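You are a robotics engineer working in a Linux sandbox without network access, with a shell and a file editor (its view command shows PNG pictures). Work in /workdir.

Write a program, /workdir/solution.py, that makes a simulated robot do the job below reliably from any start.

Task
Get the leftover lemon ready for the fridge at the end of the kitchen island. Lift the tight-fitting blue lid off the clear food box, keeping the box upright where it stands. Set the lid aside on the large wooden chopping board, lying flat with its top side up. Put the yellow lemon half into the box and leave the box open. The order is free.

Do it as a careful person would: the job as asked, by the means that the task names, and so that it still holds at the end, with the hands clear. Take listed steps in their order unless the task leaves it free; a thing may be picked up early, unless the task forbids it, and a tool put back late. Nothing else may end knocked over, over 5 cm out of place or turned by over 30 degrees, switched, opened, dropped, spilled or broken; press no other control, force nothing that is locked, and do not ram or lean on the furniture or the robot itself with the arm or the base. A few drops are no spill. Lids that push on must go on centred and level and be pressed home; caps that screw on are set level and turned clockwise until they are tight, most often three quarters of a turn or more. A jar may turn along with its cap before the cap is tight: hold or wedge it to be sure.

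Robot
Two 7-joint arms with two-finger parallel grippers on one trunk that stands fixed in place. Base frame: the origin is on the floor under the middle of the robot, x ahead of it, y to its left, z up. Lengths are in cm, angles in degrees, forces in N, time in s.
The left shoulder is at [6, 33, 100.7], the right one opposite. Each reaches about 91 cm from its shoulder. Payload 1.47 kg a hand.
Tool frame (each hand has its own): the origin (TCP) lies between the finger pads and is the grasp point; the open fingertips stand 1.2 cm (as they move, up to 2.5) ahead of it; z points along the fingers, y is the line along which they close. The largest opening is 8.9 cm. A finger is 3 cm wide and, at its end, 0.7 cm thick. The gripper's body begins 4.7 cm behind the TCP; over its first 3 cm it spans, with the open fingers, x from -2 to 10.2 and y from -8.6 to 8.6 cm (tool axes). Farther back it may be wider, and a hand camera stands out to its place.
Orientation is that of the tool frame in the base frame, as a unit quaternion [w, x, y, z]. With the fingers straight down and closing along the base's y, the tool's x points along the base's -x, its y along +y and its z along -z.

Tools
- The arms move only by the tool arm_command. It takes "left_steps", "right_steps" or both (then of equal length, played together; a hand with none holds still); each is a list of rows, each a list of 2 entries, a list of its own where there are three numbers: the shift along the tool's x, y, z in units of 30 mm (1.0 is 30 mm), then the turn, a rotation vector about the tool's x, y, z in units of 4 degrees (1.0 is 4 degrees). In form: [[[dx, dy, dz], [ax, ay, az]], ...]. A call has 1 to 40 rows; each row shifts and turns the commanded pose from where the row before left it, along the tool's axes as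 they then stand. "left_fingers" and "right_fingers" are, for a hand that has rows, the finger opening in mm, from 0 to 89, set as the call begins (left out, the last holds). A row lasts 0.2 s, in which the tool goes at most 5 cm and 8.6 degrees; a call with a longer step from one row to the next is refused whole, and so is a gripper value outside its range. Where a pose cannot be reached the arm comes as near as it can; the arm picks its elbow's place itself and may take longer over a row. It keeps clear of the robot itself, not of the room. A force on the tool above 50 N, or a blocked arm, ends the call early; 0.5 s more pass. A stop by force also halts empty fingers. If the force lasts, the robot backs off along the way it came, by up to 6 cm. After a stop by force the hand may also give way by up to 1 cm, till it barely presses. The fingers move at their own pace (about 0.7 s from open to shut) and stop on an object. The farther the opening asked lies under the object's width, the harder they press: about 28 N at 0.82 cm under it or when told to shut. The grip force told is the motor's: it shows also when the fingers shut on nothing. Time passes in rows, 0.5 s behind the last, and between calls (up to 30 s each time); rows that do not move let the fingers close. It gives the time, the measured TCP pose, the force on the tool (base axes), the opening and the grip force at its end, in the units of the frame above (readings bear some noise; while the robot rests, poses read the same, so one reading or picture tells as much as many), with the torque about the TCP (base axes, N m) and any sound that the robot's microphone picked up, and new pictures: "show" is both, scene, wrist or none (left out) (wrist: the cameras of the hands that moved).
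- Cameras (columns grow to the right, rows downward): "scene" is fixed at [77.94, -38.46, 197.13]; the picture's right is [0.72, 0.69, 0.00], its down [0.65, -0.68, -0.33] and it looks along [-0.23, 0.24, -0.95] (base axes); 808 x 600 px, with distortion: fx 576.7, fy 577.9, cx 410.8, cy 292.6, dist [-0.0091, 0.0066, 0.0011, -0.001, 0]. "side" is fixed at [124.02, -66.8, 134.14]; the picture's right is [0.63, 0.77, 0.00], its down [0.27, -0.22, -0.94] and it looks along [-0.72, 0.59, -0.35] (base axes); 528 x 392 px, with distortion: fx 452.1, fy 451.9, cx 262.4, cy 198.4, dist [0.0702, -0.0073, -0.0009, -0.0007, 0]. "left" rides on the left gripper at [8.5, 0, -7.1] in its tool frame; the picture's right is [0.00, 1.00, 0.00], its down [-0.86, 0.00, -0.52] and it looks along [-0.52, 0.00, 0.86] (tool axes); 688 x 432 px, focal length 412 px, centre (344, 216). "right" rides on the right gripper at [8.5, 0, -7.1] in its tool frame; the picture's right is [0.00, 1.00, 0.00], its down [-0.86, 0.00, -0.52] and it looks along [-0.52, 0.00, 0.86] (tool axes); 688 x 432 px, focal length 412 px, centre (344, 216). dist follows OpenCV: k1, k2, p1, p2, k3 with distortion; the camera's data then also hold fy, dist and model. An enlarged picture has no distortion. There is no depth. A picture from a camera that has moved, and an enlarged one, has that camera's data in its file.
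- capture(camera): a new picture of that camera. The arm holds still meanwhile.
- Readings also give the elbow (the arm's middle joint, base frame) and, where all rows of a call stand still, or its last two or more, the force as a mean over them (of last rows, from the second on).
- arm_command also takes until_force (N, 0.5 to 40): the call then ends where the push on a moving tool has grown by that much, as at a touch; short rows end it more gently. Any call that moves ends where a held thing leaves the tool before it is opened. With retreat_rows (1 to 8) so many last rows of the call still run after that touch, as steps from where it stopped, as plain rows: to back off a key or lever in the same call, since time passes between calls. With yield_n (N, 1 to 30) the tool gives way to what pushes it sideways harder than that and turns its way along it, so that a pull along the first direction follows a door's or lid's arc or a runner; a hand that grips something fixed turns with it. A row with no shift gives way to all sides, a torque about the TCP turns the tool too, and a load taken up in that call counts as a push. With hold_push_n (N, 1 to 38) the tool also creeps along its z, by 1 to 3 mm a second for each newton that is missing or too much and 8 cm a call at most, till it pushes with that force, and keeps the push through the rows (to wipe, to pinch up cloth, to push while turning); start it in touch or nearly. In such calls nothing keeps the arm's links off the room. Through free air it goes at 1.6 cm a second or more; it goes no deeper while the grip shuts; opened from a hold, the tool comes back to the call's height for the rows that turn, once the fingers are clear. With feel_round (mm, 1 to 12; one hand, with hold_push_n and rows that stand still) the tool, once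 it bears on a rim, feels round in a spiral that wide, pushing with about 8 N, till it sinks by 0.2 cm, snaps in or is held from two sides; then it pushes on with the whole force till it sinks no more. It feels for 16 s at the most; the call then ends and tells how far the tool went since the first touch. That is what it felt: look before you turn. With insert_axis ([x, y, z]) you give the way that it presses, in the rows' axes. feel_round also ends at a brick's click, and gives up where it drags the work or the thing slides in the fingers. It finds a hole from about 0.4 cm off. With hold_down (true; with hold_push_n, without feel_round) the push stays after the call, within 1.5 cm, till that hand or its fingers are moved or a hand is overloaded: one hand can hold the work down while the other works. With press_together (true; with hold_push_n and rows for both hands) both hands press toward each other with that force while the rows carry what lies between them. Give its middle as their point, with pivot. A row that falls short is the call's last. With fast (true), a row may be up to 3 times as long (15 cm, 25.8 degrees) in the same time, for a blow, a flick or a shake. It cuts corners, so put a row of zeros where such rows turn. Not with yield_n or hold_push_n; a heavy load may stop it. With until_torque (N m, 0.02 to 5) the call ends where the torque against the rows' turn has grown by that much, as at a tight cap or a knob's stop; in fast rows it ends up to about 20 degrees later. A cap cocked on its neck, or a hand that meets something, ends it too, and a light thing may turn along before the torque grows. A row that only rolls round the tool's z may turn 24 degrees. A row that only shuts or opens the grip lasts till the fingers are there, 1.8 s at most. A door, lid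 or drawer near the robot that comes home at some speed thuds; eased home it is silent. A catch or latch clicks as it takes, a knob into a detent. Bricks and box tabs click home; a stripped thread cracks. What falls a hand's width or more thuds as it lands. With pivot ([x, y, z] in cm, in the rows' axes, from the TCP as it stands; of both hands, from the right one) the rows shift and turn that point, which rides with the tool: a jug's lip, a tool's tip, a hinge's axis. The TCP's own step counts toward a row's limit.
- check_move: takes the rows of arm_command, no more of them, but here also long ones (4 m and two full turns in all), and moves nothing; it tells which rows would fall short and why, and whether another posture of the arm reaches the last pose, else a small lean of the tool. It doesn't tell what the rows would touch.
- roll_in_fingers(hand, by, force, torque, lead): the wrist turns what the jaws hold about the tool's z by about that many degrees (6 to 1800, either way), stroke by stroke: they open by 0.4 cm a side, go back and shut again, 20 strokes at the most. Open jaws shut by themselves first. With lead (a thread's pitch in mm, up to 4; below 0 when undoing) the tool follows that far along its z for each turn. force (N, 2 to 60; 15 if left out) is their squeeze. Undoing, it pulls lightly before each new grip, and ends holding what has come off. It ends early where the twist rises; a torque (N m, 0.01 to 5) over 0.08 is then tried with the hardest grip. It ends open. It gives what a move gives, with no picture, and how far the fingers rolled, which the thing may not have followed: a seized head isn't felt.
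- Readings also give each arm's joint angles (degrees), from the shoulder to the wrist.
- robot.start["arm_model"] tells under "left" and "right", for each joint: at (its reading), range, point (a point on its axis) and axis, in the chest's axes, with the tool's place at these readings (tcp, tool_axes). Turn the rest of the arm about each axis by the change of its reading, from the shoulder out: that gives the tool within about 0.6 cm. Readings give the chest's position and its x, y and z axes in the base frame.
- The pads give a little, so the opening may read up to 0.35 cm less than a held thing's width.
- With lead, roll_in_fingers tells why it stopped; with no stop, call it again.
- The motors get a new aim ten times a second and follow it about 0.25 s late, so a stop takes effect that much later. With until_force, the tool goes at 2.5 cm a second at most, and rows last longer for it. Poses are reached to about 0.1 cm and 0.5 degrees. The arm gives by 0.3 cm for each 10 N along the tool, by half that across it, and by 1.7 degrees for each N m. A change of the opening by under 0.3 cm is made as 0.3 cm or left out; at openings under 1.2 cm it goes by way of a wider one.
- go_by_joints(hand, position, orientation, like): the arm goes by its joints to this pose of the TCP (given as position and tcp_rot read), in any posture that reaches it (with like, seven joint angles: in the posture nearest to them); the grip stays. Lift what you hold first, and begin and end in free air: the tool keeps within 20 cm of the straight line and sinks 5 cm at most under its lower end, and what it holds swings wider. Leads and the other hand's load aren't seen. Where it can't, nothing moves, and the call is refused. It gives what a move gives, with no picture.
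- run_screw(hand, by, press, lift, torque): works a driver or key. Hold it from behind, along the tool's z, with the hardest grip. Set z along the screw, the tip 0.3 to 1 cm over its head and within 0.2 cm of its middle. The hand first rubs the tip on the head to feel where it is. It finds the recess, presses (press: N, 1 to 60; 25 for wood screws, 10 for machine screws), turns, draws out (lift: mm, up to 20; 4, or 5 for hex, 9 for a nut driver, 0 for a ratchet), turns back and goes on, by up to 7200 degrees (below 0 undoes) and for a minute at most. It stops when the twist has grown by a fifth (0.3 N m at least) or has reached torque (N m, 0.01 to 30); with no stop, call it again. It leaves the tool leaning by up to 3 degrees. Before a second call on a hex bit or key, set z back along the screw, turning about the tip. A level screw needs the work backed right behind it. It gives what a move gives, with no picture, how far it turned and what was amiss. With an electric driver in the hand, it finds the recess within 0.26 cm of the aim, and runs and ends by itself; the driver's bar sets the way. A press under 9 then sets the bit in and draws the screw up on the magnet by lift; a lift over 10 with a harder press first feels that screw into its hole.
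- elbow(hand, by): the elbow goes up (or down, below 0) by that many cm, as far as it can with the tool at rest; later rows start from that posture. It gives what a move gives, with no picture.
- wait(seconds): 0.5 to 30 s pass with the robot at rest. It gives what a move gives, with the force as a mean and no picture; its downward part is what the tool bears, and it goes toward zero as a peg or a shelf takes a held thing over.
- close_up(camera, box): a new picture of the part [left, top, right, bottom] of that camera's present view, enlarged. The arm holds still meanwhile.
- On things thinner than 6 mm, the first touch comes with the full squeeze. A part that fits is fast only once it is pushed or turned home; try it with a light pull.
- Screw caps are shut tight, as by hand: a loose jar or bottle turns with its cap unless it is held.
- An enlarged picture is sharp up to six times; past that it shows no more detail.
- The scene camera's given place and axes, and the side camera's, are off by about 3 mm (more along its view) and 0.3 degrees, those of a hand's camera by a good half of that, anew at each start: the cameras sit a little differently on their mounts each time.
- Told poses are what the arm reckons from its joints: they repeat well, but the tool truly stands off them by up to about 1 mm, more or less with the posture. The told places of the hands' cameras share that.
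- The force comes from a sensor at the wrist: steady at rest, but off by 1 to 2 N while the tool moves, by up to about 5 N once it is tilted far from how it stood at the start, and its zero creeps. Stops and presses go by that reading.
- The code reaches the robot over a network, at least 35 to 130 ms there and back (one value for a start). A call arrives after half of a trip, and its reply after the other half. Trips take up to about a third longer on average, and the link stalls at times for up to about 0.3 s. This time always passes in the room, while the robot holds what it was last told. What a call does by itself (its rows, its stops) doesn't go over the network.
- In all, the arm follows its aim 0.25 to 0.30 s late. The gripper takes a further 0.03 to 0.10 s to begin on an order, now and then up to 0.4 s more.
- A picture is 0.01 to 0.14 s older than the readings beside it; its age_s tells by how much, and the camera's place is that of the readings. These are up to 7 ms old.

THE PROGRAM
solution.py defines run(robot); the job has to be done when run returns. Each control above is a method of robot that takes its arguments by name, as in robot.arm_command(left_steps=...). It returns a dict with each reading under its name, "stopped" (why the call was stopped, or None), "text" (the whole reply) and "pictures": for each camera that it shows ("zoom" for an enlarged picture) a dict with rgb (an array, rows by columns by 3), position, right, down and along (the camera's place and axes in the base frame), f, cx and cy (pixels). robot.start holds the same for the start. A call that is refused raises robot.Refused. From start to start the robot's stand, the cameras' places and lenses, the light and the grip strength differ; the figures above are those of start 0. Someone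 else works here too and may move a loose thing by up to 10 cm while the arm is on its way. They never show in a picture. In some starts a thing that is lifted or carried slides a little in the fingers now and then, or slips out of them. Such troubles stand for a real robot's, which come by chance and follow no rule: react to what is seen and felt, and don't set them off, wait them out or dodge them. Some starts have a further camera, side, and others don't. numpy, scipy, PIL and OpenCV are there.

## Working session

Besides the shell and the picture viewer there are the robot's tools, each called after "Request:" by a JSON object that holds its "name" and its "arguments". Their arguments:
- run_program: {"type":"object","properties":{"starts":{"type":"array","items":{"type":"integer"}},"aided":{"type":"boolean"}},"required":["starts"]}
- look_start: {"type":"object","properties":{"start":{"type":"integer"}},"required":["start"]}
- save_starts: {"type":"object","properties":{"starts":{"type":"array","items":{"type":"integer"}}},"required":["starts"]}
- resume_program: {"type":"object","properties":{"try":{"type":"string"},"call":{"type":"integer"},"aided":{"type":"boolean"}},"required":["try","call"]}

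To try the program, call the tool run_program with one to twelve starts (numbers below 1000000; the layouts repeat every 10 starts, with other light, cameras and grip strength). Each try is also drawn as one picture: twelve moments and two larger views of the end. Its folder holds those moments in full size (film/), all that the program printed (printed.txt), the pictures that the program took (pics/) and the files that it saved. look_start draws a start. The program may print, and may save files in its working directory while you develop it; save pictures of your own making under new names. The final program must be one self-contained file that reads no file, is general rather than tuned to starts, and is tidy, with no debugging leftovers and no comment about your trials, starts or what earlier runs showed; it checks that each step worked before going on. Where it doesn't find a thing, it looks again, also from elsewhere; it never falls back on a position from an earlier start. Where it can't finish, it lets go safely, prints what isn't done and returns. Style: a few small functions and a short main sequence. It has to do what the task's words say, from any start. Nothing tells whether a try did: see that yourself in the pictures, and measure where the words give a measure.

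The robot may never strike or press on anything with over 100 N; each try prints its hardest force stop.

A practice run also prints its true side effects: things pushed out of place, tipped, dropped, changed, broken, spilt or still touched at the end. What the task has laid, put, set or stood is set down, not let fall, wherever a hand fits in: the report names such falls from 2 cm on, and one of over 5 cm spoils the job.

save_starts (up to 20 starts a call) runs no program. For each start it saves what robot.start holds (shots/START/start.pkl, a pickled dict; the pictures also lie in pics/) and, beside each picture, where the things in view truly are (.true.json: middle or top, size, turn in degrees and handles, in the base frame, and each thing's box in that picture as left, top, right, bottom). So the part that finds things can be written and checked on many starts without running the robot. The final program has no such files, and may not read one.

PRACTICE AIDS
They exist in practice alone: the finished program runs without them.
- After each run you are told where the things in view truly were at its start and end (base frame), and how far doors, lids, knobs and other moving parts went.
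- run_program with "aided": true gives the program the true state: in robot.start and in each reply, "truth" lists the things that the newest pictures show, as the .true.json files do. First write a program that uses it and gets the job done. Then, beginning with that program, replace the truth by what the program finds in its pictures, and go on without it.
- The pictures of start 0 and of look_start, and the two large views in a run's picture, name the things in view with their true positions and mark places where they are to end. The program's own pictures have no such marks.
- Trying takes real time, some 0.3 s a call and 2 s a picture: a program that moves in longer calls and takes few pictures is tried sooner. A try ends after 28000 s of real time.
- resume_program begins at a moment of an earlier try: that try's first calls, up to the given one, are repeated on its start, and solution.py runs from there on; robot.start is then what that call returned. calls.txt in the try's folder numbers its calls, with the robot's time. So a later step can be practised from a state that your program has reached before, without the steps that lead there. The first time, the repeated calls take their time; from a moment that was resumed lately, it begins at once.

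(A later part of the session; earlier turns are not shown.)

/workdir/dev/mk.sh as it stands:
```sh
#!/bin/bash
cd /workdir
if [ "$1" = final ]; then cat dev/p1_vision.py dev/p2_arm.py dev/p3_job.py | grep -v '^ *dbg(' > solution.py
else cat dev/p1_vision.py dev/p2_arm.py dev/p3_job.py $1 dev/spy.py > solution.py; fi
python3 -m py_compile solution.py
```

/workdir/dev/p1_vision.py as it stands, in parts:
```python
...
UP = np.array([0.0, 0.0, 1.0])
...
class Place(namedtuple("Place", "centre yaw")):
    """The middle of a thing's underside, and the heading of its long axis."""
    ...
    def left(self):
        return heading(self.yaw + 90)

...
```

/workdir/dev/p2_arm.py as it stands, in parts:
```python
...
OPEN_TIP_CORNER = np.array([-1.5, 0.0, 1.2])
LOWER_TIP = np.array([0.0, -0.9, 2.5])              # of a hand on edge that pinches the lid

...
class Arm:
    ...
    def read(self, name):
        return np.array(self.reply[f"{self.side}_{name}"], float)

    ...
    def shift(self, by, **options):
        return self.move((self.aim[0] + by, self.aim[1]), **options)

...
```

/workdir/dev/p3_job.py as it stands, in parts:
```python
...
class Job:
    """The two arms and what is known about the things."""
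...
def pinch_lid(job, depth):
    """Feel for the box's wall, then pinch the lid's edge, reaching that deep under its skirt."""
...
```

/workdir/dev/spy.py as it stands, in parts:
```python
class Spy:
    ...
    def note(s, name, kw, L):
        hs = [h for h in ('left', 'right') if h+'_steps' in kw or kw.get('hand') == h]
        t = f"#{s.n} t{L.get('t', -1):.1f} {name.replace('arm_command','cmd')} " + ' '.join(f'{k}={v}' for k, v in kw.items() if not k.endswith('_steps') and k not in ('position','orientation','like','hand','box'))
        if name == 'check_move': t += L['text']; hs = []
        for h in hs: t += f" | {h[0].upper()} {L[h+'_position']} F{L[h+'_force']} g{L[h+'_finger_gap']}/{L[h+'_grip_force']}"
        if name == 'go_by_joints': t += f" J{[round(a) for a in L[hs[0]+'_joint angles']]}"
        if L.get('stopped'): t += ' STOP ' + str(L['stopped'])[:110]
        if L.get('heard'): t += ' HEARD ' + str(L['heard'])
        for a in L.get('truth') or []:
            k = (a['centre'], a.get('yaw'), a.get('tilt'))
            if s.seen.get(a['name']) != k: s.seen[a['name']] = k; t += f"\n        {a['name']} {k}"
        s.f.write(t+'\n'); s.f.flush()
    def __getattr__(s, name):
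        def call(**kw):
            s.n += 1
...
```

```bash
cd /workdir; cat dev/p3_job.py; cat dev/t_vis.py
```

```text
# ----------------------------------------------------------------------------- the job

HOLD_POSTURE = [40, 0, 5, 130, -90, 50, 110]        # elbow and wrist up, clear of the counter
PINCH_POSTURE = [14, 20, 0, 110, 80, 70, -35]
HOLD_DIP, PINCH_DIP = 22, 10
PINCH_SPOT = -2.3                                   # along the lid, close to the holding hand


class Job:
    """The two arms and what is known about the things."""

    def __init__(self, robot):
        self.robot = robot
        self.left, self.right = Arm(robot, "left"), Arm(robot, "right")
        self.box = self.board = self.lemon = None

    @property
    def counter(self):
        return self.box.centre[2]


def views(job, arm, spots):
    """Pictures to search: the scene, then the hand's view of each spot, then the scene again."""
    yield picture(job.robot, "scene")
    for spot in spots:
        arm.move(viewpoint(spot, 0, 36))
        yield arm.look()
    yield picture(job.robot, "scene")


def find(name, see, pictures):
    for pic in pictures:
        place = see(pic)
        if place:
            return place
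    raise Unfinished(f"the {name} is nowhere to be seen")


def box_under(lid):
    return lid and Place(lid.at(0, 0, -SKIRT_HEIGHT), lid.yaw)


def find_closed_box(job):
    hand = job.left.pose[0]
    level = job.counter if job.box else hand[2] - 28
    spots = [np.array([60, y, level]) for y in (25, 5)]
    job.box = box_under(find("closed box", see_lid, views(job, job.left, spots)))


def survey(job):
    """Find the box and the board, and bring both hands near the box."""
    find_closed_box(job)
    spots = [job.box.at(0, side, 12) for side in (-25, -45)]
    job.board = find("board", lambda pic: see_board(pic, job.box), views(job, job.right, spots))
    job.right.swing(beside_box(job.box, 12, 18), PINCH_POSTURE)
    job.left.swing(viewpoint(job.box.at(0, 0, BOX_HEIGHT), job.box.yaw, 27), HOLD_POSTURE)


def aim_at_box(job, skirt_z=None):
    """Look at the closed box from above till it is seen twice in the same place."""
    for _ in range(6):
        job.left.move(viewpoint(job.box.at(0, 0, BOX_HEIGHT), job.box.yaw, 27), opening=WIDE_OPEN)
        before, seen = job.box, box_under(see_lid(job.left.look(), skirt_z))
        dbg('box', seen)
        if not seen:
            find_closed_box(job)
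            continue
        job.box = seen
        if apart(seen.centre, before.centre) < 1.5:
            return
    raise Unfinished("the box can't be made out from close by")


def feel_counter(job):
    """Take the counter's height from a touch in front of the box."""
    aim_at_box(job)
    arm, box = job.left, job.box
    arm.move(bring(OPEN_TIP_CORNER, box.at(-11.5, 0, 8), attitude(box.yaw, 40)))
    if arm.shift(-7 * UP, until_force=4) and arm.touch(-2 * UP):
        job.box = Place(np.r_[box.centre[:2], arm.where(OPEN_TIP_CORNER)[2]], box.yaw)
    dbg('counter', job.counter)
    arm.rise_to(job.counter + 11)


def hold_box(job):
    """Grip the box below its lid with the left hand and press it onto the counter."""
    arm = job.left
    for _ in range(4):
        aim_at_box(job, job.counter + SKIRT_HEIGHT)
        box, turn = job.box, attitude(job.box.yaw, HOLD_DIP)
        arm.move((box.at(-12.5, 0, 10), turn), (box.at(-12, 0, 3.2), turn), step=2)
        lid = Place(box.at(0, 0, SKIRT_HEIGHT), box.yaw)
        pic = arm.look()
        seen, share = fit_outline(pic, blueness(pic), lid_shape(), lid, True)
        dbg('close', seen, share)
        unmoved = share > 0.25 and apart(seen.centre, lid.centre) < 0.7
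        if unmoved and arm.move((box.at(-10.5, 0, 2.5), turn), (box.at(-5.7, 0, 2.5), turn),
                                until_force=5):
            arm.grip(0)
            if abs(arm.read("finger_gap") - BOX_WAIST) < 0.35:
                job.box = Place(box.at(0, box.local(arm.pose[0])[1], 0), box.yaw)
                arm.shift(-0.55 * UP, step=0.2)
                return
        release_box(job)
    raise Unfinished("the box can't be gripped")


def release_box(job):
    arm = job.left
    arm.move(arm.pose, step=0.3)
    arm.grip(WIDE_OPEN)
    arm.shift(-7 * job.box.ahead + 0.2 * UP, step=1.5)
    arm.rise_to(job.counter + 15)


def beside_box(box, distance, height):
    """The right hand on edge, its lower fingertip that far from the lid's right side."""
    tip = box.at(PINCH_SPOT, -LID_HALF[1] - distance, height)
    return bring(LOWER_TIP, tip, attitude(box.yaw + 90, PINCH_DIP, on_edge=True))


def has_lid(arm):
    return 1.3 < arm.read("finger_gap") < 2.3


def pinch_lid(job, depth):
    """Feel for the box's wall, then pinch the lid's edge, reaching that deep under its skirt."""
    arm, box = job.right, job.box
    arm.move(beside_box(box, 4, 6), beside_box(box, 1.5, SKIRT_HEIGHT - 0.5), step=2, opening=2.7)
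    if not (arm.shift(2 * box.left, until_force=3) and arm.touch(1.2 * box.left)):
        return False
    dbg('wall', box.local(arm.where(LOWER_TIP)), arm.where(LOWER_TIP))
    arm.shift((depth + BOX_WAIST / 2 - LID_HALF[1] - 0.1) * box.left, step=0.15)
    arm.grip(0)
    dbg('pinch', arm.where(LOWER_TIP))
    return has_lid(arm)


def pop_lid(job, idle):
    """Pull the lid up and press the box down, a little more each time, till the seal gives."""
    for _ in range(16):
        job.right.shift(0.13 * UP)
        pull = idle - job.right.read("force")[2]
        lifted = job.box.local(job.right.where(LOWER_TIP))[2] - SKIRT_HEIGHT
        if "pop" in job.right.reply["text"] or (lifted > 0.35 and pull < 3):
            return True
        if pull > 38 or not has_lid(job.right):
            break
        if pull > 5:
            job.left.shift(-0.15 * UP)
            if "pop" in job.left.reply["text"]:
                return True
    return False


def unhook_lid(job, idle):
    """Tip the lid's far side over the rim, draw the finger from under the rim, and lift."""
    arm, box = job.right, job.box
    tip = np.r_[arm.where(LOWER_TIP)[:2], job.counter + SKIRT_HEIGHT]
    turn = attitude(box.yaw + 90, 4, on_edge=True)
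    for back, up in ((0, 0.5), (0.35, 0.8), (0.5, 1.3), (0.7, 2.9)):
        arm.move(bring(LOWER_TIP, tip - back * box.left + up * UP, turn), step=0.25, swivel=1.5)
        if not has_lid(arm) or (back and idle - arm.read("force")[2] > 8):
            return False
    return True


def take_lid_off(job):
    arm, depth = job.right, 0.38
    for _ in range(5):
        idle = arm.read("force")[2]
        if pinch_lid(job, depth):
            seated = arm.aim
            if pop_lid(job, idle) and unhook_lid(job, idle):
                return
            depth += -0.12 if has_lid(arm) else 0.12
            if has_lid(arm):
                arm.move(seated, step=0.2, swivel=1.5)
        arm.grip(2.7)
        arm.shift(-4 * job.box.left, step=1)
    raise Unfinished("the lid doesn't come off")


def lay_lid_down(job):
    """Carry the lid low to the board, tip it till its flaps stand there, and let go."""
    arm = job.right
    board = Place(np.r_[job.board.centre[:2], job.counter + BOARD_HEIGHT], job.box.yaw)

    def over_board(height, dip):
        tip = board.at(PINCH_SPOT, 0.8 - LID_HALF[1], height)
        return bring(LOWER_TIP, tip, attitude(board.yaw + 90, dip, on_edge=True))

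    arm.move(beside_box(job.box, 8, 9), over_board(6, PINCH_DIP + 2), step=1.5, swivel=2)
    if has_lid(arm):
        arm.move(over_board(3.7, PINCH_DIP + 15), step=0.6, swivel=3)
    if not has_lid(arm):
        picture(job.robot, 'side')
        raise Unfinished("the lid slipped")
    arm.touch(-1.3 * UP, force=1.2)
    arm.grip(2.4)
    arm.shift(-2.5 * board.left + 0.3 * UP, step=0.4)
    arm.shift(-3 * board.left + 10 * UP)


def check_lid(job):
    arm, top = job.right, job.counter + BOARD_HEIGHT
    arm.move(viewpoint(np.r_[job.board.centre[:2], top], job.box.yaw + 45, 40))
    pic = arm.look()
    dbg('lid', see_lid(pic), see_lid(pic, top + FLAP_DROP), see_board(pic, job.box))
    arm.move(viewpoint(job.box.at(0, 0, 3), job.box.yaw + 70, 40, dip=18))


def lemon_attitude(job):
    """Heading and dip for the left hand: leaning out for reach, and square to a nearby box."""
    along, across, _ = job.box.local(job.lemon.centre)
    if abs(along) < BOX_HALF[0] + 8 and abs(across) < BOX_HALF[1] + 8:
        at_an_end = abs(along) - BOX_HALF[0] > max(abs(across) - BOX_HALF[1], 0)
        return job.box.yaw + (0 if at_an_end else 90), 90
    reach = job.lemon.centre - np.array([6.0, 33.0, 0.0])
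    return bearing(reach), 90 - np.clip(2 * (np.linalg.norm(reach[:2]) - 64), 0, 42)


def around_lemon(job, height):
    yaw, dip = lemon_attitude(job)
    tips = np.array([-1.2 * cos(dip), 0.0, 2.3])
    return bring(tips, job.lemon.at(0, 0, height), attitude(yaw, dip))


def find_lemon(job):
    spots = [job.box.at(*spot, 0) for spot in ((12, 28), (0, 12), (25, 12), (0, 45), (25, 45))]
    spots = [job.lemon.centre] + spots if job.lemon else spots
    job.lemon = find("lemon", lambda pic: see_lemon(pic, job.counter), views(job, job.left, spots))
    dbg('found lemon', job.lemon)


def lemon_stays(job, tolerance):
    """Look at the lemon from the hand; True if it still lies where it was thought to."""
    seen = see_lemon(job.left.look(), job.counter)
    dbg('lemon', seen)
    stays = seen and apart(seen.centre, job.lemon.centre) < tolerance
    job.lemon = seen or job.lemon
    if not seen:
        job.left.rise_to(job.counter + 12)
        find_lemon(job)
    return stays


def squeeze_gently(arm):
    """Close in small steps on something soft till the grip is light but sure."""
    for opening in np.arange(5.9, 2.2, -0.31):
        arm.grip(opening)
        force = arm.read("grip_force")
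        if 1.5 < force < 4:
            arm.grip(opening + 0.31)
            arm.grip(opening - 0.055 * (5.5 - force))
        if arm.read("grip_force") > 3:
            return True
    return False


def grip_lemon(job):
    """Lower the open fingers around the lemon down to the counter, and close them on it."""
    arm = job.left
    for _ in range(8):
        arm.rise_to(job.counter + 10, opening=7.2)
        arm.move(around_lemon(job, 10), around_lemon(job, 7.5))
        if not lemon_stays(job, 1.0):
            continue
        arm.move(around_lemon(job, 4))
        if arm.move(around_lemon(job, 0.8), until_force=3) and lemon_stays(job, 0.6):
            arm.move(around_lemon(job, 0.8), step=0.2)
            arm.touch(-1.6 * UP)
            arm.shift(0.45 * UP, step=0.2)
            return squeeze_gently(arm)
    return False


def has_lemon(arm):
    return arm.read("grip_force") > 1.2


def lower_into_box(job):
    """Carry the gripped lemon over the rim and down; True once it stands on the box's floor."""
    arm = job.left
    (grip_point, grip_turn), grip_view = arm.pose, arm.look()
    dip = max(lemon_attitude(job)[1], 78)
    sag = LEMON_RADIUS * sin(dip - lemon_attitude(job)[1])

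    def over_box(rgb):
        lemon = see_lemon({**grip_view, "rgb": rgb}, job.counter) or job.lemon
        held = grip_turn.inv().apply(lemon.centre - grip_point)
        dbg('held', held, lemon is job.lemon)
        return bring(held, job.box.at(0, 0, BOX_HEIGHT + 1 + sag), attitude(job.box.yaw + 90, dip))

    hover = over_box(grip_view["rgb"])
    if not (arm.rise_to(hover[0][2] + 0.3, step=1.2) and has_lemon(arm)
            and arm.move(hover, step=1.8, swivel=6)):
        return False
    for _ in range(3):
        follow_box(job)
        if not (arm.move(over_box(arm.look()["rgb"]), step=1) and has_lemon(arm)):
            return False
        top = arm.aim[0][2]
        depth = BOX_HEIGHT + 1 - BOX_FLOOR
        if arm.shift((0.9 - depth) * UP, step=0.35, until_force=2):
            arm.touch(-1.8 * UP, force=1.5)
        dbg('short', depth - top + arm.pose[0][2])
        if top - arm.pose[0][2] > depth - 1.2:
            return True
        arm.rise_to(top + 0.5, step=1)
    return False


def follow_box(job):
    """Check with the right hand's camera that the open box still stands where it was left."""
    see_open_box(job.right.look(), job.box)


def lemon_in_box(job):
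    job.left.rise_to(job.counter + 11, step=1.5)
    job.left.move((job.box.at(0, 0, 18), attitude(job.box.yaw + 90, 90)))
    lemon = see_lemon(job.left.look(), job.counter + BOX_FLOOR)
    dbg('in box', lemon)
    return lemon and np.all(np.abs(job.box.local(lemon.centre)[:2]) < np.array(BOX_HALF) - 2)


def box_lemon(job):
    for _ in range(5):
        find_lemon(job)
        carried = grip_lemon(job)
        if carried:
            lower_into_box(job)
        job.left.grip(job.left.read("finger_gap") + 1.1)
        if carried and lemon_in_box(job):
            return
    raise Unfinished("the lemon won't go into the box")


def run(robot):
    job = Job(robot)
    try:
        survey(job)
        feel_counter(job)
        hold_box(job)
        take_lid_off(job)
        lay_lid_down(job)
        release_box(job)
        check_lid(job)
        box_lemon(job)
        print("Done.")
    except (Unfinished, robot.Refused) as trouble:
        print("Not done:", trouble)
import sys,pickle,json,time; sys.path.insert(0,'dev')
import p1_vision as V, numpy as np
np.set_printoptions(precision=2,suppress=True,linewidth=200)
last=[0]
V.dbg=lambda *a:last.__setitem__(0,a[-1])
rows=[]
for i in map(int,sys.argv[1:]):
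    s=pickle.load(open(f'shots/{i}/start.pkl','rb'))
    T={t['name']:t for t in json.load(open(f'shots/{i}/pics/000_scene.true.json'))['things']}
    def err(p,n,k=0):
        if p is None or n not in T: print(i,n,'NONE',n in T); return np.full(4,np.nan)
        return np.r_[p.centre-np.r_[T[n]['centre'][:2],T[n]['foot_top_z'][k]],(p.yaw-T[n]['yaw']+90)%180-90]
    p=s['pictures']['scene']; t=time.process_time()
    lid=V.see_lid(p); z=T['food box']['foot_top_z'][0]
    box=V.Place(np.r_[T['lid']['centre'][:2],z],0) if lid is None else V.Place(lid.at(0,0,-5.1),lid.yaw)
    rows.append(np.r_[err(lid,'lid'),err(V.see_lemon(p,z),'lemon half')[:2],err(V.see_board(p,box),'wooden board',1),last[0],time.process_time()-t])
rows=np.array(rows)
print('lid xyz yaw | lemon xy | board xyz yaw contrast | cpu')
for f in (np.nanmin,np.nanmean,np.nanmax,np.nanstd): print(f(rows,0))
```

```bash
cd /workdir; sed -i 's/LOWER_TIP = np.array(\[0.0, -0.9, 2.5\])  /LOWER_TIP = np.array([0.0, 0.9, 2.5])   /' dev/p2_arm.py; grep -n LOWER_TIP dev/p2_arm.py; dev/mk.sh; python3 dev/t_vis.py $(seq 0 39)
```

```text
9:LOWER_TIP = np.array([0.0, 0.9, 2.5])               # of a hand on edge that pinches the lid
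lid xyz yaw | lemon xy | board xyz yaw contrast | cpu
[-1.15 -0.54 -3.01 -0.77 -0.89 -0.73 -1.18 -1.02 -3.01 -0.77  0.27  0.29]
[-0.19  0.3  -1.33  0.31  0.02  0.25 -0.12 -0.13 -1.35  0.31  0.34  0.31]
[1.54 1.44 0.08 1.03 1.06 1.98 1.38 1.14 0.08 1.03 0.4  0.36]
[0.54 0.48 0.65 0.35 0.43 0.56 0.57 0.54 0.65 0.35 0.04 0.02]
```

Request:
{"name": "run_program", "arguments": {"starts": [0], "aided": true}}

```text
start 0: the program ran to its end; ended at 143 s after 95 calls; force stops 0; side effects: none; picture: runs/013_start0/film.png
truly, at the start (base frame, cm): food box middle [56.8, -0.9, 94.3], turned 177.0 degrees; lid middle [56.8, -0.9, 97.2], turned 177.0 degrees; wooden board middle [55.9, -36.9, 92.3], turned 177.0 degrees; lemon half middle [73.2, 26.3, 92.7], turned 87.0 degrees
truly, at the end (base frame, cm): food box middle [56.9, -0.9, 94.3], turned 179.0 degrees; lid middle [55.9, -36.5, 95.3], turned 177.0 degrees; wooden board middle [55.9, -36.9, 92.3], turned 177.0 degrees; lemon half middle [57.0, -0.4, 93.1], turned -180.0 degrees; orange half middle [90.7, 15.3, 93.1], turned 87.0 degrees
Done.
```

```bash
cd /workdir; cut -c1-190 runs/013_start0/log.txt
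```

```text
#0 t0.0 start 
        food box ([56.8, -0.9, 94.3], 177.0, 0)
        lid ([56.8, -0.9, 97.2], 177.0, 0)
        wooden board ([55.9, -36.9, 92.3], 177.0, 0)
        lemon half ([73.2, 26.3, 92.7], 87.0, 0)
#1 t-1.0 capture camera=scene
#2 t-1.0 capture camera=scene
.. board Place(centre=array([ 55.58, -36.8 ,  91.47]), yaw=-2.9747781777897258) 0.31308797
#3 t3.3 go_by_joints  | R [53.27, -19.63, 108.58] F[0.3, -2.0, -0.3] g8.88/0.1 J[-5, 6, -9, 118, 76, 94, -34]
#4 t8.5 go_by_joints  | L [47.82, -0.04, 109.97] F[0.5, 0.3, 0.5] g8.88/0.2 J[74, -14, -24, 124, -61, 47, 82]
#5 t9.2 cmd left_fingers=89.0 | L [47.82, -0.01, 109.97] F[0.1, 0.1, 0.5] g8.88/0.0
#6 t-1.0 capture camera=left
.. box Place(centre=array([56.74, -1.04, 91.16]), yaw=-2.879443779748738)
#7 t10.7 cmd  | L [45.31, -0.4, 101.06] F[0.0, 0.3, 0.4] g8.88/0.1
#8 t14.1 cmd until_force=4 | L [45.31, -0.47, 94.07] F[0.3, 0.1, 0.5] g8.88/0.0
#9 t16.6 cmd until_force=2.0 | L [45.3, -0.45, 93.19] F[0.5, 0.2, 1.0] g8.88/0.0 STOP stopped in row 10 (left hand): the force on the tool changed by as much as was asked; the commanded pose
.. counter 91.26962809756137
#10 t18.0 cmd  | L [45.31, -0.48, 102.23] F[0.3, 0.3, 0.1] g8.88/0.2
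#11 t19.3 cmd left_fingers=89.0 | L [48.01, -0.58, 111.99] F[0.5, -0.1, 0.0] g8.88/0.1
#12 t-1.0 capture camera=left
.. box Place(centre=array([56.7 , -1.04, 91.27]), yaw=-2.835317347567432)
#13 t22.0 cmd  | L [44.7, -0.42, 94.48] F[0.2, 0.4, -0.1] g8.88/0.0
#14 t-1.0 capture camera=left
.. close Place(centre=array([56.87, -1.04, 96.37]), yaw=-2.9104958429707817) 0.4625
#15 t25.3 cmd until_force=5 | L [51.06, -0.67, 93.82] F[0.2, 0.0, 0.3] g8.88/0.0
        orange half ([90.7, 15.3, 93.1], 87.0, 0)
#16 t26.6 cmd left_fingers=0.0 | L [51.03, -0.66, 93.8] F[0.2, 0.2, 0.9] g7.84/27.6
#17 t27.8 cmd  | L [51.14, -0.76, 93.81] F[-2.0, 2.1, 10.2] g7.84/27.6
        food box ([56.9, -1.0, 94.3], 178.0, 0)
        lid ([56.9, -1.0, 97.2], 178.0, 0)
#18 t30.2 cmd right_fingers=27.0 | R [53.91, -9.55, 97.13] F[0.4, -1.7, 0.0] g2.67/0.0
#19 t31.6 cmd until_force=3 | R [53.98, -7.57, 97.22] F[0.3, -1.9, 0.0] g2.67/0.0
#20 t33.4 cmd until_force=2.0 | R [54.03, -7.12, 97.21] F[0.8, -2.2, 0.2] g2.67/0.1 STOP stopped in row 6 (right hand): the force on the tool changed by as much as was asked; the commanded p
        food box ([56.9, -1.0, 94.3], 177.0, 0)
        lid ([56.9, -1.0, 97.2], 177.0, 0)
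.. wall [-2.37 -4.    4.62] [54.15 -4.82 95.89]
#21 t35.0 cmd  | R [54.08, -7.83, 97.2] F[0.3, -1.8, -0.1] g2.67/0.0
        food box ([56.9, -1.0, 94.3], 178.0, 0)
        lid ([56.9, -1.0, 97.2], 178.0, 0)
#22 t36.4 cmd right_fingers=0.0 | R [54.09, -7.76, 97.53] F[-0.7, -2.0, 6.1] g1.76/28.4
.. pinch [54.21 -5.45 96.22]
#23 t37.1 cmd  | R [54.07, -7.76, 97.54] F[1.3, -1.0, 3.0] g1.76/28.2
        food box ([56.9, -1.0, 94.3], 177.0, 0)
        lid ([56.9, -1.0, 97.2], 177.0, 0)
#24 t37.9 cmd  | R [54.04, -7.79, 97.54] F[1.3, -1.0, 2.6] g1.76/28.1
        food box ([56.9, -1.1, 94.3], 177.0, 0)
        lid ([56.9, -1.1, 97.2], 177.0, 0)
#25 t38.7 cmd  | R [54.03, -7.79, 97.57] F[0.8, -1.3, 1.1] g1.76/28.4
#26 t39.5 cmd  | R [54.04, -7.77, 97.6] F[1.5, -1.1, -1.6] g1.72/27.9
        lid ([56.9, -1.0, 97.2], 177.0, 0)
#27 t40.3 cmd  | R [54.05, -7.75, 97.72] F[1.2, -1.6, -3.5] g1.72/28.0
        food box ([56.9, -1.1, 94.4], 177.0, 0)
        lid ([56.9, -1.0, 97.3], 177.0, 0)
#28 t41.1 cmd  | R [54.02, -7.77, 97.86] F[1.9, -1.3, -5.7] g1.72/27.8
        food box ([56.9, -1.1, 94.5], 177.0, 0)
        lid ([56.9, -1.1, 97.4], 177.0, 1)
#29 t41.9 cmd  | L [51.2, -0.87, 93.99] F[-1.6, 0.1, 6.3] g7.84/27.7
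        food box ([57.0, -1.1, 94.5], 177.0, 1)
        lid ([57.0, -1.1, 97.4], 177.0, 1)
#30 t42.6 cmd  | R [54.1, -7.8, 97.95] F[2.2, -1.9, -8.3] g1.76/27.6
        food box ([57.0, -1.1, 94.6], 177.0, 1)
        lid ([57.0, -1.1, 97.5], 177.0, 1)
#31 t43.4 cmd  | L [51.24, -0.9, 94.04] F[-1.5, 0.3, 8.8] g7.84/27.7
#32 t44.2 cmd  | R [54.1, -7.83, 98.5] F[1.7, -1.9, 1.3] g1.72/28.2 HEARD pop
        food box ([57.0, -1.0, 94.3], 178.0, 0)
        lid ([56.9, -1.1, 98.1], 178.0, 1)
#33 t45.8 cmd  | R [54.11, -7.92, 97.92] F[0.1, -1.5, -0.4] g1.72/28.0
        food box ([57.0, -1.0, 94.3], 177.0, 0)
        lid ([57.0, -1.1, 97.9], 178.0, 2)
#34 t46.8 cmd  | R [54.05, -8.15, 98.02] F[1.2, 2.0, -5.4] g1.72/27.6
        food box ([56.9, -1.3, 94.3], 177.0, 0)
        lid ([56.9, -1.3, 98.0], 178.0, 2)
#35 t48.0 cmd  | R [54.01, -8.27, 98.35] F[1.2, 2.5, -7.8] g1.72/27.7
        food box ([56.9, -1.4, 94.5], 177.0, 0)
        lid ([56.9, -1.5, 98.3], 177.0, 1)
#36 t50.0 cmd  | R [53.91, -8.33, 99.78] F[0.4, 3.8, -10.7] g1.68/27.8
        food box ([57.0, -1.5, 95.3], 177.0, 7)
        lid ([56.7, -1.4, 99.3], 178.0, 4)
#37 t53.8 cmd  | R [53.92, -8.06, 97.65] F[0.1, -2.1, 0.1] g0.0/22.5 STOP stopped in row 15 (right hand): the held thing left the tool; the commanded pose is now the measured one
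        food box ([57.1, -0.8, 94.3], 178.0, 0)
        lid ([57.1, -0.8, 97.3], 178.0, 0)
#38 t55.4 cmd right_fingers=27.0 | R [53.98, -8.09, 97.66] F[0.5, -1.7, 0.0] g2.67/0.1
#39 t56.9 cmd  | R [53.78, -12.11, 97.64] F[0.5, -1.7, 0.1] g2.67/0.0
#40 t58.1 cmd right_fingers=27.0 | R [54.02, -9.53, 97.21] F[0.5, -1.9, 0.1] g2.67/0.1
#41 t59.5 cmd until_force=3 | R [54.07, -7.54, 97.19] F[0.6, -1.7, 0.2] g2.67/0.0
#42 t62.1 cmd until_force=2.0 | R [54.19, -6.86, 97.22] F[0.4, -2.4, 0.2] g2.67/0.0 STOP stopped in row 9 (right hand): the force on the tool changed by as much as was asked; the commanded p
        food box ([57.1, -0.7, 94.3], 178.0, 0)
        lid ([57.1, -0.7, 97.3], 178.0, 0)
.. wall [-2.22 -3.73  4.63] [54.3  -4.56 95.9 ]
#43 t63.9 cmd  | R [54.13, -7.69, 97.22] F[0.5, -1.7, 0.1] g2.67/0.1
        food box ([57.1, -0.8, 94.3], 178.0, 0)
        lid ([57.1, -0.8, 97.3], 178.0, 0)
#44 t65.3 cmd right_fingers=0.0 | R [54.19, -7.62, 97.63] F[0.0, -1.2, 6.8] g1.72/28.2
        lid ([57.2, -0.8, 97.4], 178.0, 1)
.. pinch [54.32 -5.31 96.32]
#45 t66.1 cmd  | R [54.18, -7.62, 97.64] F[0.5, -1.1, 4.7] g1.72/28.2
        food box ([57.1, -0.7, 94.3], 178.0, 0)
        lid ([57.2, -0.8, 97.3], 178.0, 1)
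#46 t66.9 cmd  | R [54.15, -7.64, 97.65] F[1.0, -0.7, 2.8] g1.72/28.3
        food box ([57.1, -0.8, 94.3], 178.0, 0)
        lid ([57.1, -0.8, 97.3], 178.0, 1)
#47 t67.7 cmd  | R [54.16, -7.62, 97.66] F[0.8, -1.3, 2.1] g1.72/27.9
        lid ([57.1, -0.8, 97.3], 178.0, 0)
#48 t68.5 cmd  | R [54.16, -7.65, 97.73] F[0.5, -1.6, -0.3] g1.72/27.7
        lid ([57.1, -0.8, 97.4], 178.0, 0)
#49 t69.2 cmd  | R [54.15, -7.63, 97.82] F[0.4, -1.8, -0.1] g1.72/27.8
        lid ([57.1, -0.8, 97.5], 178.0, 0)
#50 t70.0 cmd  | R [54.13, -7.64, 98.04] F[0.5, -1.8, 0.0] g1.72/28.6
        lid ([57.1, -0.8, 97.7], 178.0, 0)
#51 t71.4 cmd  | R [54.16, -7.77, 97.98] F[0.8, -2.0, 0.1] g1.72/27.8
        food box ([57.1, -0.7, 94.3], 178.0, 0)
        lid ([57.2, -0.9, 98.4], 178.0, 6)
#52 t72.4 cmd  | R [54.07, -8.11, 98.25] F[0.4, -1.7, -0.2] g1.72/28.0
        food box ([57.1, -0.8, 94.3], 178.0, 0)
        lid ([57.1, -1.3, 98.6], 178.0, 6)
#53 t73.6 cmd  | R [54.08, -8.28, 98.72] F[0.4, -1.7, -0.2] g1.72/27.8
        lid ([57.1, -1.4, 99.1], 178.0, 6)
#54 t75.6 cmd  | R [54.1, -8.39, 100.34] F[0.7, -1.9, -0.2] g1.72/28.2
        lid ([57.1, -1.6, 100.7], 178.0, 6)
#55 t81.2 cmd  | R [52.83, -43.01, 100.89] F[0.1, -1.6, 0.1] g1.72/27.7
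        food box ([57.1, -0.7, 94.3], 178.0, 0)
        lid ([55.9, -36.2, 100.3], 178.0, 2)
#56 t82.8 cmd  | R [52.84, -42.69, 99.09] F[0.3, -1.7, -0.3] g1.72/28.4
        food box ([57.1, -0.8, 94.3], 178.0, 0)
        lid ([55.8, -36.2, 96.9], 178.0, 15)
#57 t85.7 cmd until_force=1.2 | R [52.85, -42.66, 98.01] F[0.6, -1.4, 0.6] g1.72/28.2 STOP stopped in row 11 (right hand): the force on the tool changed by as much as was asked; the commande
        lid ([55.9, -36.1, 95.9], 178.0, 15)
#58 t87.0 cmd right_fingers=24.0 | R [52.85, -42.66, 98.01] F[0.7, -1.3, -0.2] g2.39/0.1
        lid ([55.8, -36.3, 95.8], 178.0, 12)
#59 t89.0 cmd  | R [52.76, -45.09, 98.31] F[0.2, -1.4, 0.2] g2.39/0.1
        food box ([57.1, -0.7, 94.3], 178.0, 0)
        lid ([55.9, -36.5, 95.3], 177.0, 0)
#60 t90.4 cmd  | R [52.62, -48.06, 108.3] F[0.3, -1.8, -0.1] g2.39/0.1
#61 t91.9 cmd  | L [51.52, -0.66, 94.84] F[0.2, 0.0, -0.4] g7.84/27.3
        food box ([57.3, -0.8, 95.5], 178.0, 1)
#62 t93.3 cmd left_fingers=89.0 | L [51.51, -0.66, 94.81] F[0.3, 0.0, 0.2] g8.88/0.1
        food box ([56.9, -0.9, 94.3], 179.0, 0)
#63 t94.9 cmd  | L [44.55, -0.39, 94.94] F[0.5, 0.2, 0.0] g8.88/0.1
#64 t96.4 cmd  | L [44.43, -0.49, 106.95] F[0.3, 0.4, 0.1] g8.88/0.1
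#65 t99.4 cmd  | R [45.94, -45.38, 120.43] F[-0.1, -1.0, 1.0] g2.39/0.1
#66 t-1.0 capture camera=right
.. board Place(centre=array([ 55.84, -36.64,  93.47]), yaw=-2.835317347567432) 0.34043652
.. lid Place(centre=array([ 56.13, -36.52,  94.  ]), yaw=-3.1470485307093212) Place(centre=array([ 55.94, -36.63,  94.52]), yaw=-2.9337808160315273) Place(centre=array([ 55.84, -36.64,  93.4
#67 t102.2 cmd  | R [48.1, -21.22, 114.28] F[0.4, -1.8, 0.4] g2.39/0.1
#68 t-1.0 capture camera=scene
.. found lemon Place(centre=array([73.61, 25.89, 91.27]), yaw=-3.2400582549450956)
#69 t103.3 cmd left_fingers=72.0 | L [44.48, -0.48, 106.96] F[0.2, 0.2, 0.6] g7.2/0.0
#70 t107.0 cmd  | L [73.36, 26.31, 102.06] F[0.2, 0.1, 0.7] g7.2/0.1
#71 t-1.0 capture camera=left
.. lemon Place(centre=array([73.08, 26.19, 91.27]), yaw=-45.249288735241606)
#72 t108.3 cmd  | L [72.83, 26.67, 98.66] F[0.3, 0.1, 1.0] g7.2/0.1
#73 t110.1 cmd until_force=3 | L [72.89, 26.67, 95.37] F[0.0, 0.0, 0.6] g7.2/0.0
#74 t-1.0 capture camera=left
.. lemon Place(centre=array([73.11, 26.22, 91.27]), yaw=-29.15211724091302)
#75 t111.0 cmd  | L [72.87, 26.68, 95.41] F[0.2, 0.4, 0.9] g7.2/0.0
#76 t114.4 cmd until_force=2.0 | L [72.99, 26.71, 93.87] F[0.2, 0.2, 0.3] g7.2/0.1
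#77 t115.6 cmd  | L [72.97, 26.68, 94.32] F[0.1, 0.2, 0.4] g7.2/0.1
#78 t117.0 cmd left_fingers=59.0 | L [72.97, 26.68, 94.32] F[0.2, 0.2, 0.3] g5.88/0.0
#79 t118.2 cmd left_fingers=55.9 | L [72.97, 26.67, 94.34] F[0.1, -0.4, 1.1] g5.6/0.2
        lemon half ([73.2, 26.4, 92.7], 87.0, 0)
#80 t119.3 cmd left_fingers=52.8 | L [72.97, 26.67, 94.34] F[0.0, 0.0, 0.8] g5.32/0.6
        lemon half ([73.2, 26.6, 92.7], 87.0, 0)
#81 t120.5 cmd left_fingers=49.7 | L [72.97, 26.66, 94.35] F[0.4, -0.2, 0.9] g5.08/3.8
        lemon half ([73.3, 26.7, 92.7], 87.0, 0)
#82 t121.7 cmd left_fingers=52.8 | L [72.97, 26.66, 94.35] F[0.1, -0.1, 0.7] g5.32/0.1
#83 t123.1 cmd left_fingers=48.8 | L [72.96, 26.66, 94.36] F[0.2, 0.0, 0.5] g5.04/4.5
#84 t-1.0 capture camera=left
.. held [-0.22  0.09  3.09] False
#85 t125.4 cmd  | L [72.92, 26.64, 102.87] F[0.3, 0.3, -0.2] g5.04/4.4
        lemon half ([73.2, 26.6, 101.2], 87.0, 0)
#86 t129.6 cmd  | L [56.94, -0.85, 102.37] F[0.0, -0.1, 0.7] g5.04/4.6
        lemon half ([56.9, -0.6, 100.7], -180.0, 1)
#87 t-1.0 capture camera=right
        lemon half ([57.0, -0.5, 100.6], -180.0, 1)
.. open box Place(centre=array([62.17,  5.17, 97.37]), yaw=13.664682652432568) 0.05061663
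#88 t-1.0 capture camera=left
        lemon half ([56.9, -0.5, 100.6], -180.0, 1)
.. held [-0.26  0.05  3.08] False
#89 t130.9 cmd  | L [56.94, -0.85, 102.29] F[-0.1, 0.0, 0.1] g5.04/4.7
#90 t134.9 cmd until_force=2 | L [56.98, -0.79, 96.46] F[0.0, 0.2, 0.0] g5.04/5.0
        lemon half ([57.0, -0.5, 94.8], -180.0, 1)
#91 t138.8 cmd until_force=1.5 | L [57.02, -0.7, 94.77] F[0.2, 0.0, 0.7] g5.04/4.5 STOP stopped in row 15 (left hand): the force on the tool changed by as much as was asked; the commanded po
        lemon half ([57.0, -0.4, 93.1], -180.0, 1)
.. short 0.010572215441030153
#92 t140.2 cmd left_fingers=61.4 | L [57.02, -0.7, 94.76] F[0.3, -0.1, 0.5] g6.12/0.1
        lemon half ([57.0, -0.4, 93.1], -180.0, 0)
#93 t141.9 cmd  | L [57.04, -0.7, 102.42] F[0.2, 0.0, 0.5] g6.12/0.1
#94 t143.1 cmd  | L [56.62, -0.96, 109.33] F[-0.4, -0.1, 0.8] g6.12/0.1
#95 t-1.0 capture camera=left
.. in box Place(centre=array([57.1 , -0.71, 91.67]), yaw=-0.7043348486957691)
>> Done.
```

View /workdir/runs/013_start0/film.png

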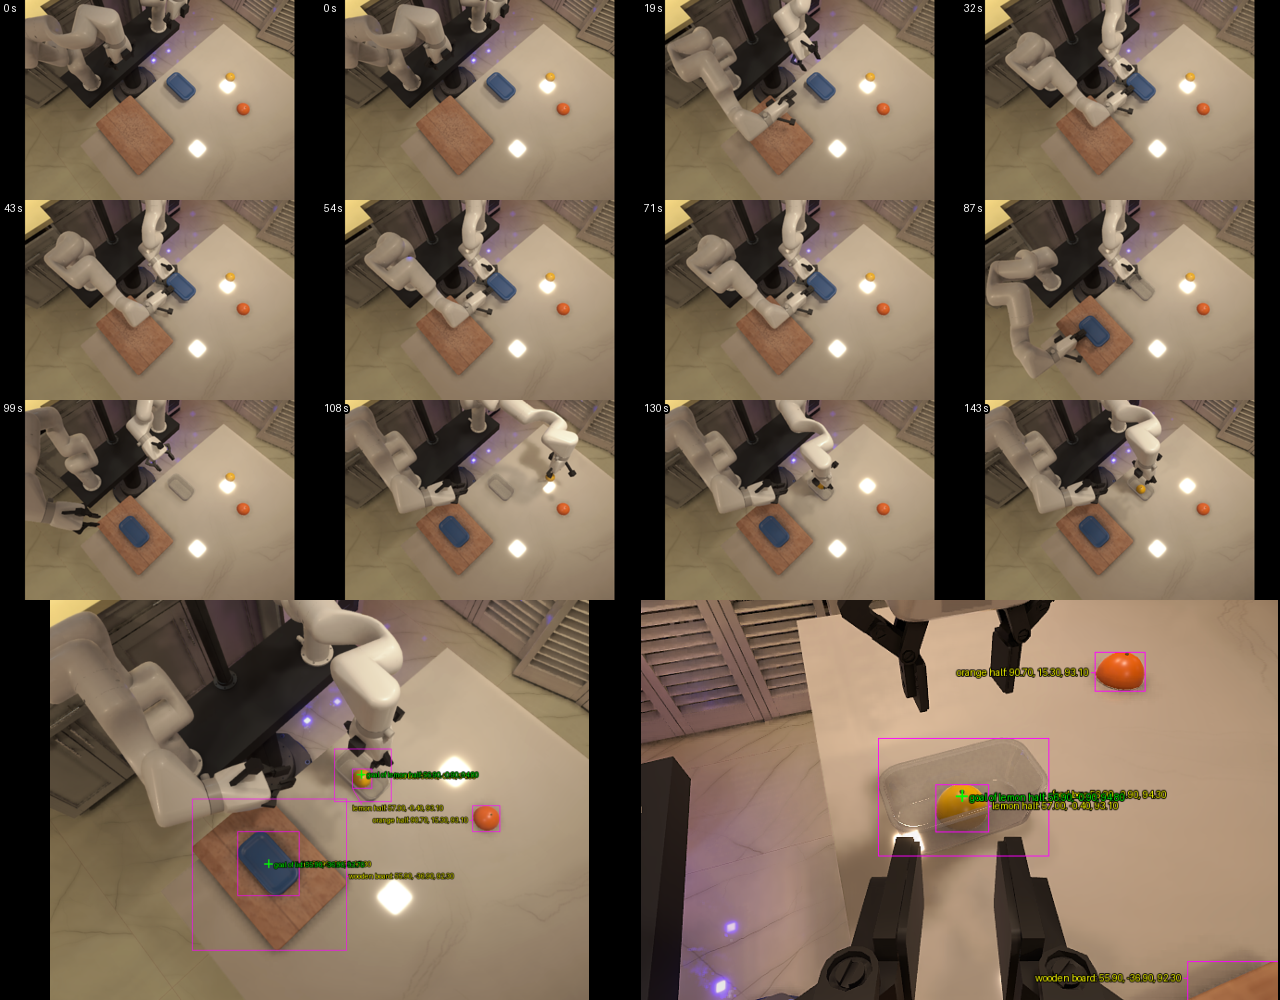

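```bash
cd /workdir; ls runs/013_start0 runs/013_start0/pics; sed -n '17,23p;36,38p' runs/013_start0/calls.txt | cut -c1-400; cat dev/ld.py; cat dev/mont.py
```

```text
runs/013_start0:
calls.txt
film
film.png
log.txt
pics
printed.txt
solution.py

runs/013_start0/pics:
000_left.json
000_left.png
000_right.json
000_right.png
000_scene.json
000_scene.png
000_side.json
000_side.png
001_scene.json
001_scene.png
002_scene.json
002_scene.png
007_left.json
007_left.png
015_left.json
015_left.png
017_left.json
017_left.png
082_right.json
082_right.png
084_scene.json
084_scene.png
087_left.json
087_left.png
091_left.json
091_left.png
103_left.json
103_left.png
107_right.json
107_right.png
108_left.json
108_left.png
116_left.json
116_left.png
17 27.8 s arm_command
18 30.2 s arm_command
19 31.6 s arm_command
20 33.4 s arm_command
21 35.0 s arm_command
22 36.4 s arm_command
23 37.1 s arm_command
36 50.0 s arm_command
37 53.8 s arm_command
38 55.4 s arm_command
import json,cv2,numpy as np
def load(path):
    d=json.load(open(path.replace('.png','.json')))
    d={k:(np.array(v) if isinstance(v,list) else v) for k,v in d.items()}
    d['rgb']=cv2.imread(path)[...,::-1].copy(); return d
import sys,cv2,numpy as np
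out,cols,w=sys.argv[1],int(sys.argv[2]),int(sys.argv[3]); fs=sys.argv[4:]
ims=[]
for f in fs:
    im=cv2.imread(f); im=cv2.resize(im,(w,int(im.shape[0]*w/im.shape[1])),interpolation=cv2.INTER_AREA if w<im.shape[1] else cv2.INTER_CUBIC)
    cv2.putText(im,'/'.join(f.split('/')[-3:]),(4,14),0,.45,(255,255,255),1); ims.append(im)
h=max(i.shape[0] for i in ims)
ims=[np.pad(i,((0,h-i.shape[0]),(0,0),(0,0))) for i in ims]
while len(ims)%cols: ims.append(ims[0]*0)
cv2.imwrite(out,np.vstack([np.hstack(ims[i:i+cols]) for i in range(0,len(ims),cols)]))
```

```bash
cd /workdir; python3 - <<'E'
s=open('dev/spy.py').read()
s=s.replace("""F{L[h+'_force']} g""","""F{L[h+'_force']} M{L[h+'_moment']} g""")
s=s.replace("""        if name == 'go_by_joints'""","""        if hs == ['right'] and L['left_grip_force'] > 15: t += f" (L z{L['left_position'][2]} F{L['left_force'][2]})"
        if name == 'go_by_joints'""")
s=s.replace("""t += ' STOP ' + str(L['stopped'])[:110]""","""t += ' STOP ' + str(L['stopped']).replace('the force on the tool changed by as much as was asked','touch').replace('; the commanded pose is now the measured one','').replace('stopped in ','')""")
s=s.replace("s.f.write(t+'\\n'); s.f.flush()\n    def __getattr__","s.f.write(t.replace(', ',' ')+'\\n'); s.f.flush()\n    def __getattr__")
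open('dev/spy.py','w').write(s)
E
cat > dev/x1.py <<'E'

def run(robot):
    job = Job(robot)
    job.box = Place(np.array([56.72,-0.95,91.27]), -2.84)
    print(robot.start['left_force'])
    pinch_lid(job, 0.3)
    print(job.right.reply['text'])
    for i in range(16):
        job.right.shift(0.13*UP)
        if 'pop' in job.right.reply['text']: break
        if job.right.read('force')[2] < -2: job.left.shift(-0.2*UP)
    for i in range(8): job.right.shift(0.3*UP)
E
dev/mk.sh dev/x1.py
```

```text
(no output)
```

Request:
{"name": "resume_program", "arguments": {"try": "013_start0", "call": 17, "aided": true}}

```text
start 0: the program ran to its end; ended at 58 s after 32 calls; force stops 0; side effects: food box is still touched; food box/cap is still touched; picture: runs/014_start0/film.png
truly, at the start (base frame, cm): food box middle [56.8, -0.9, 94.3], turned 177.0 degrees; lid middle [56.8, -0.9, 97.2], turned 177.0 degrees; wooden board middle [55.9, -36.9, 92.3], turned 177.0 degrees; lemon half middle [73.2, 26.3, 92.7], turned 87.0 degrees
truly, at the end (base frame, cm): food box middle [57.1, -1.1, 94.3], turned 178.0 degrees; lid middle [56.9, -1.0, 101.3], turned 177.0 degrees; wooden board middle [55.9, -36.9, 92.3], turned 177.0 degrees; lemon half middle [73.2, 26.3, 92.7], turned 87.0 degrees; orange half middle [90.7, 15.3, 93.1], turned 87.0 degrees
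[-2.0, 2.1, 10.2]
t: 36.6
left_position: [51.15, -0.78, 93.81]
left_tcp_rot: [0.009, 0.827, -0.019, 0.561]
left_force: [0.3, 0.1, 0.5]
left_mean force: [0.46, 0.02, 0.44]
left_moment: [0.12, 0.2, -0.04]
left_finger_gap: 7.84
left_grip_force: 28.0
left_joint angles: [62.6, 7.6, -14.4, 131.7, -109.3, 44.1, 138.8]
left_elbow: [11.29, 25.7, 129.11]
right_position: [54.13, -7.89, 97.56]
right_tcp_rot: [-0.644, 0.765, -0.018, 0.017]
right_force: [-0.6, -1.8, 5.7]
right_mean force: [-0.69, -2.05, 4.92]
right_moment: [0.14, -0.1, 0.06]
right_finger_gap: 1.72
right_grip_force: 27.5
right_joint angles: [3.4, 16.0, -0.7, 121.9, 87.6, 79.2, -47.3]
right_elbow: [19.1, -32.3, 127.39]
right joints allow a turn about the tool's z of: [220.0, -120.0]
chest position: [-0.02, -0.01, 100.71]
chest axes: [[1.0, 0.0, 0.0001], [0.0, 1.0, 0.0], [-0.0001, 0.0, 1.0]]
```

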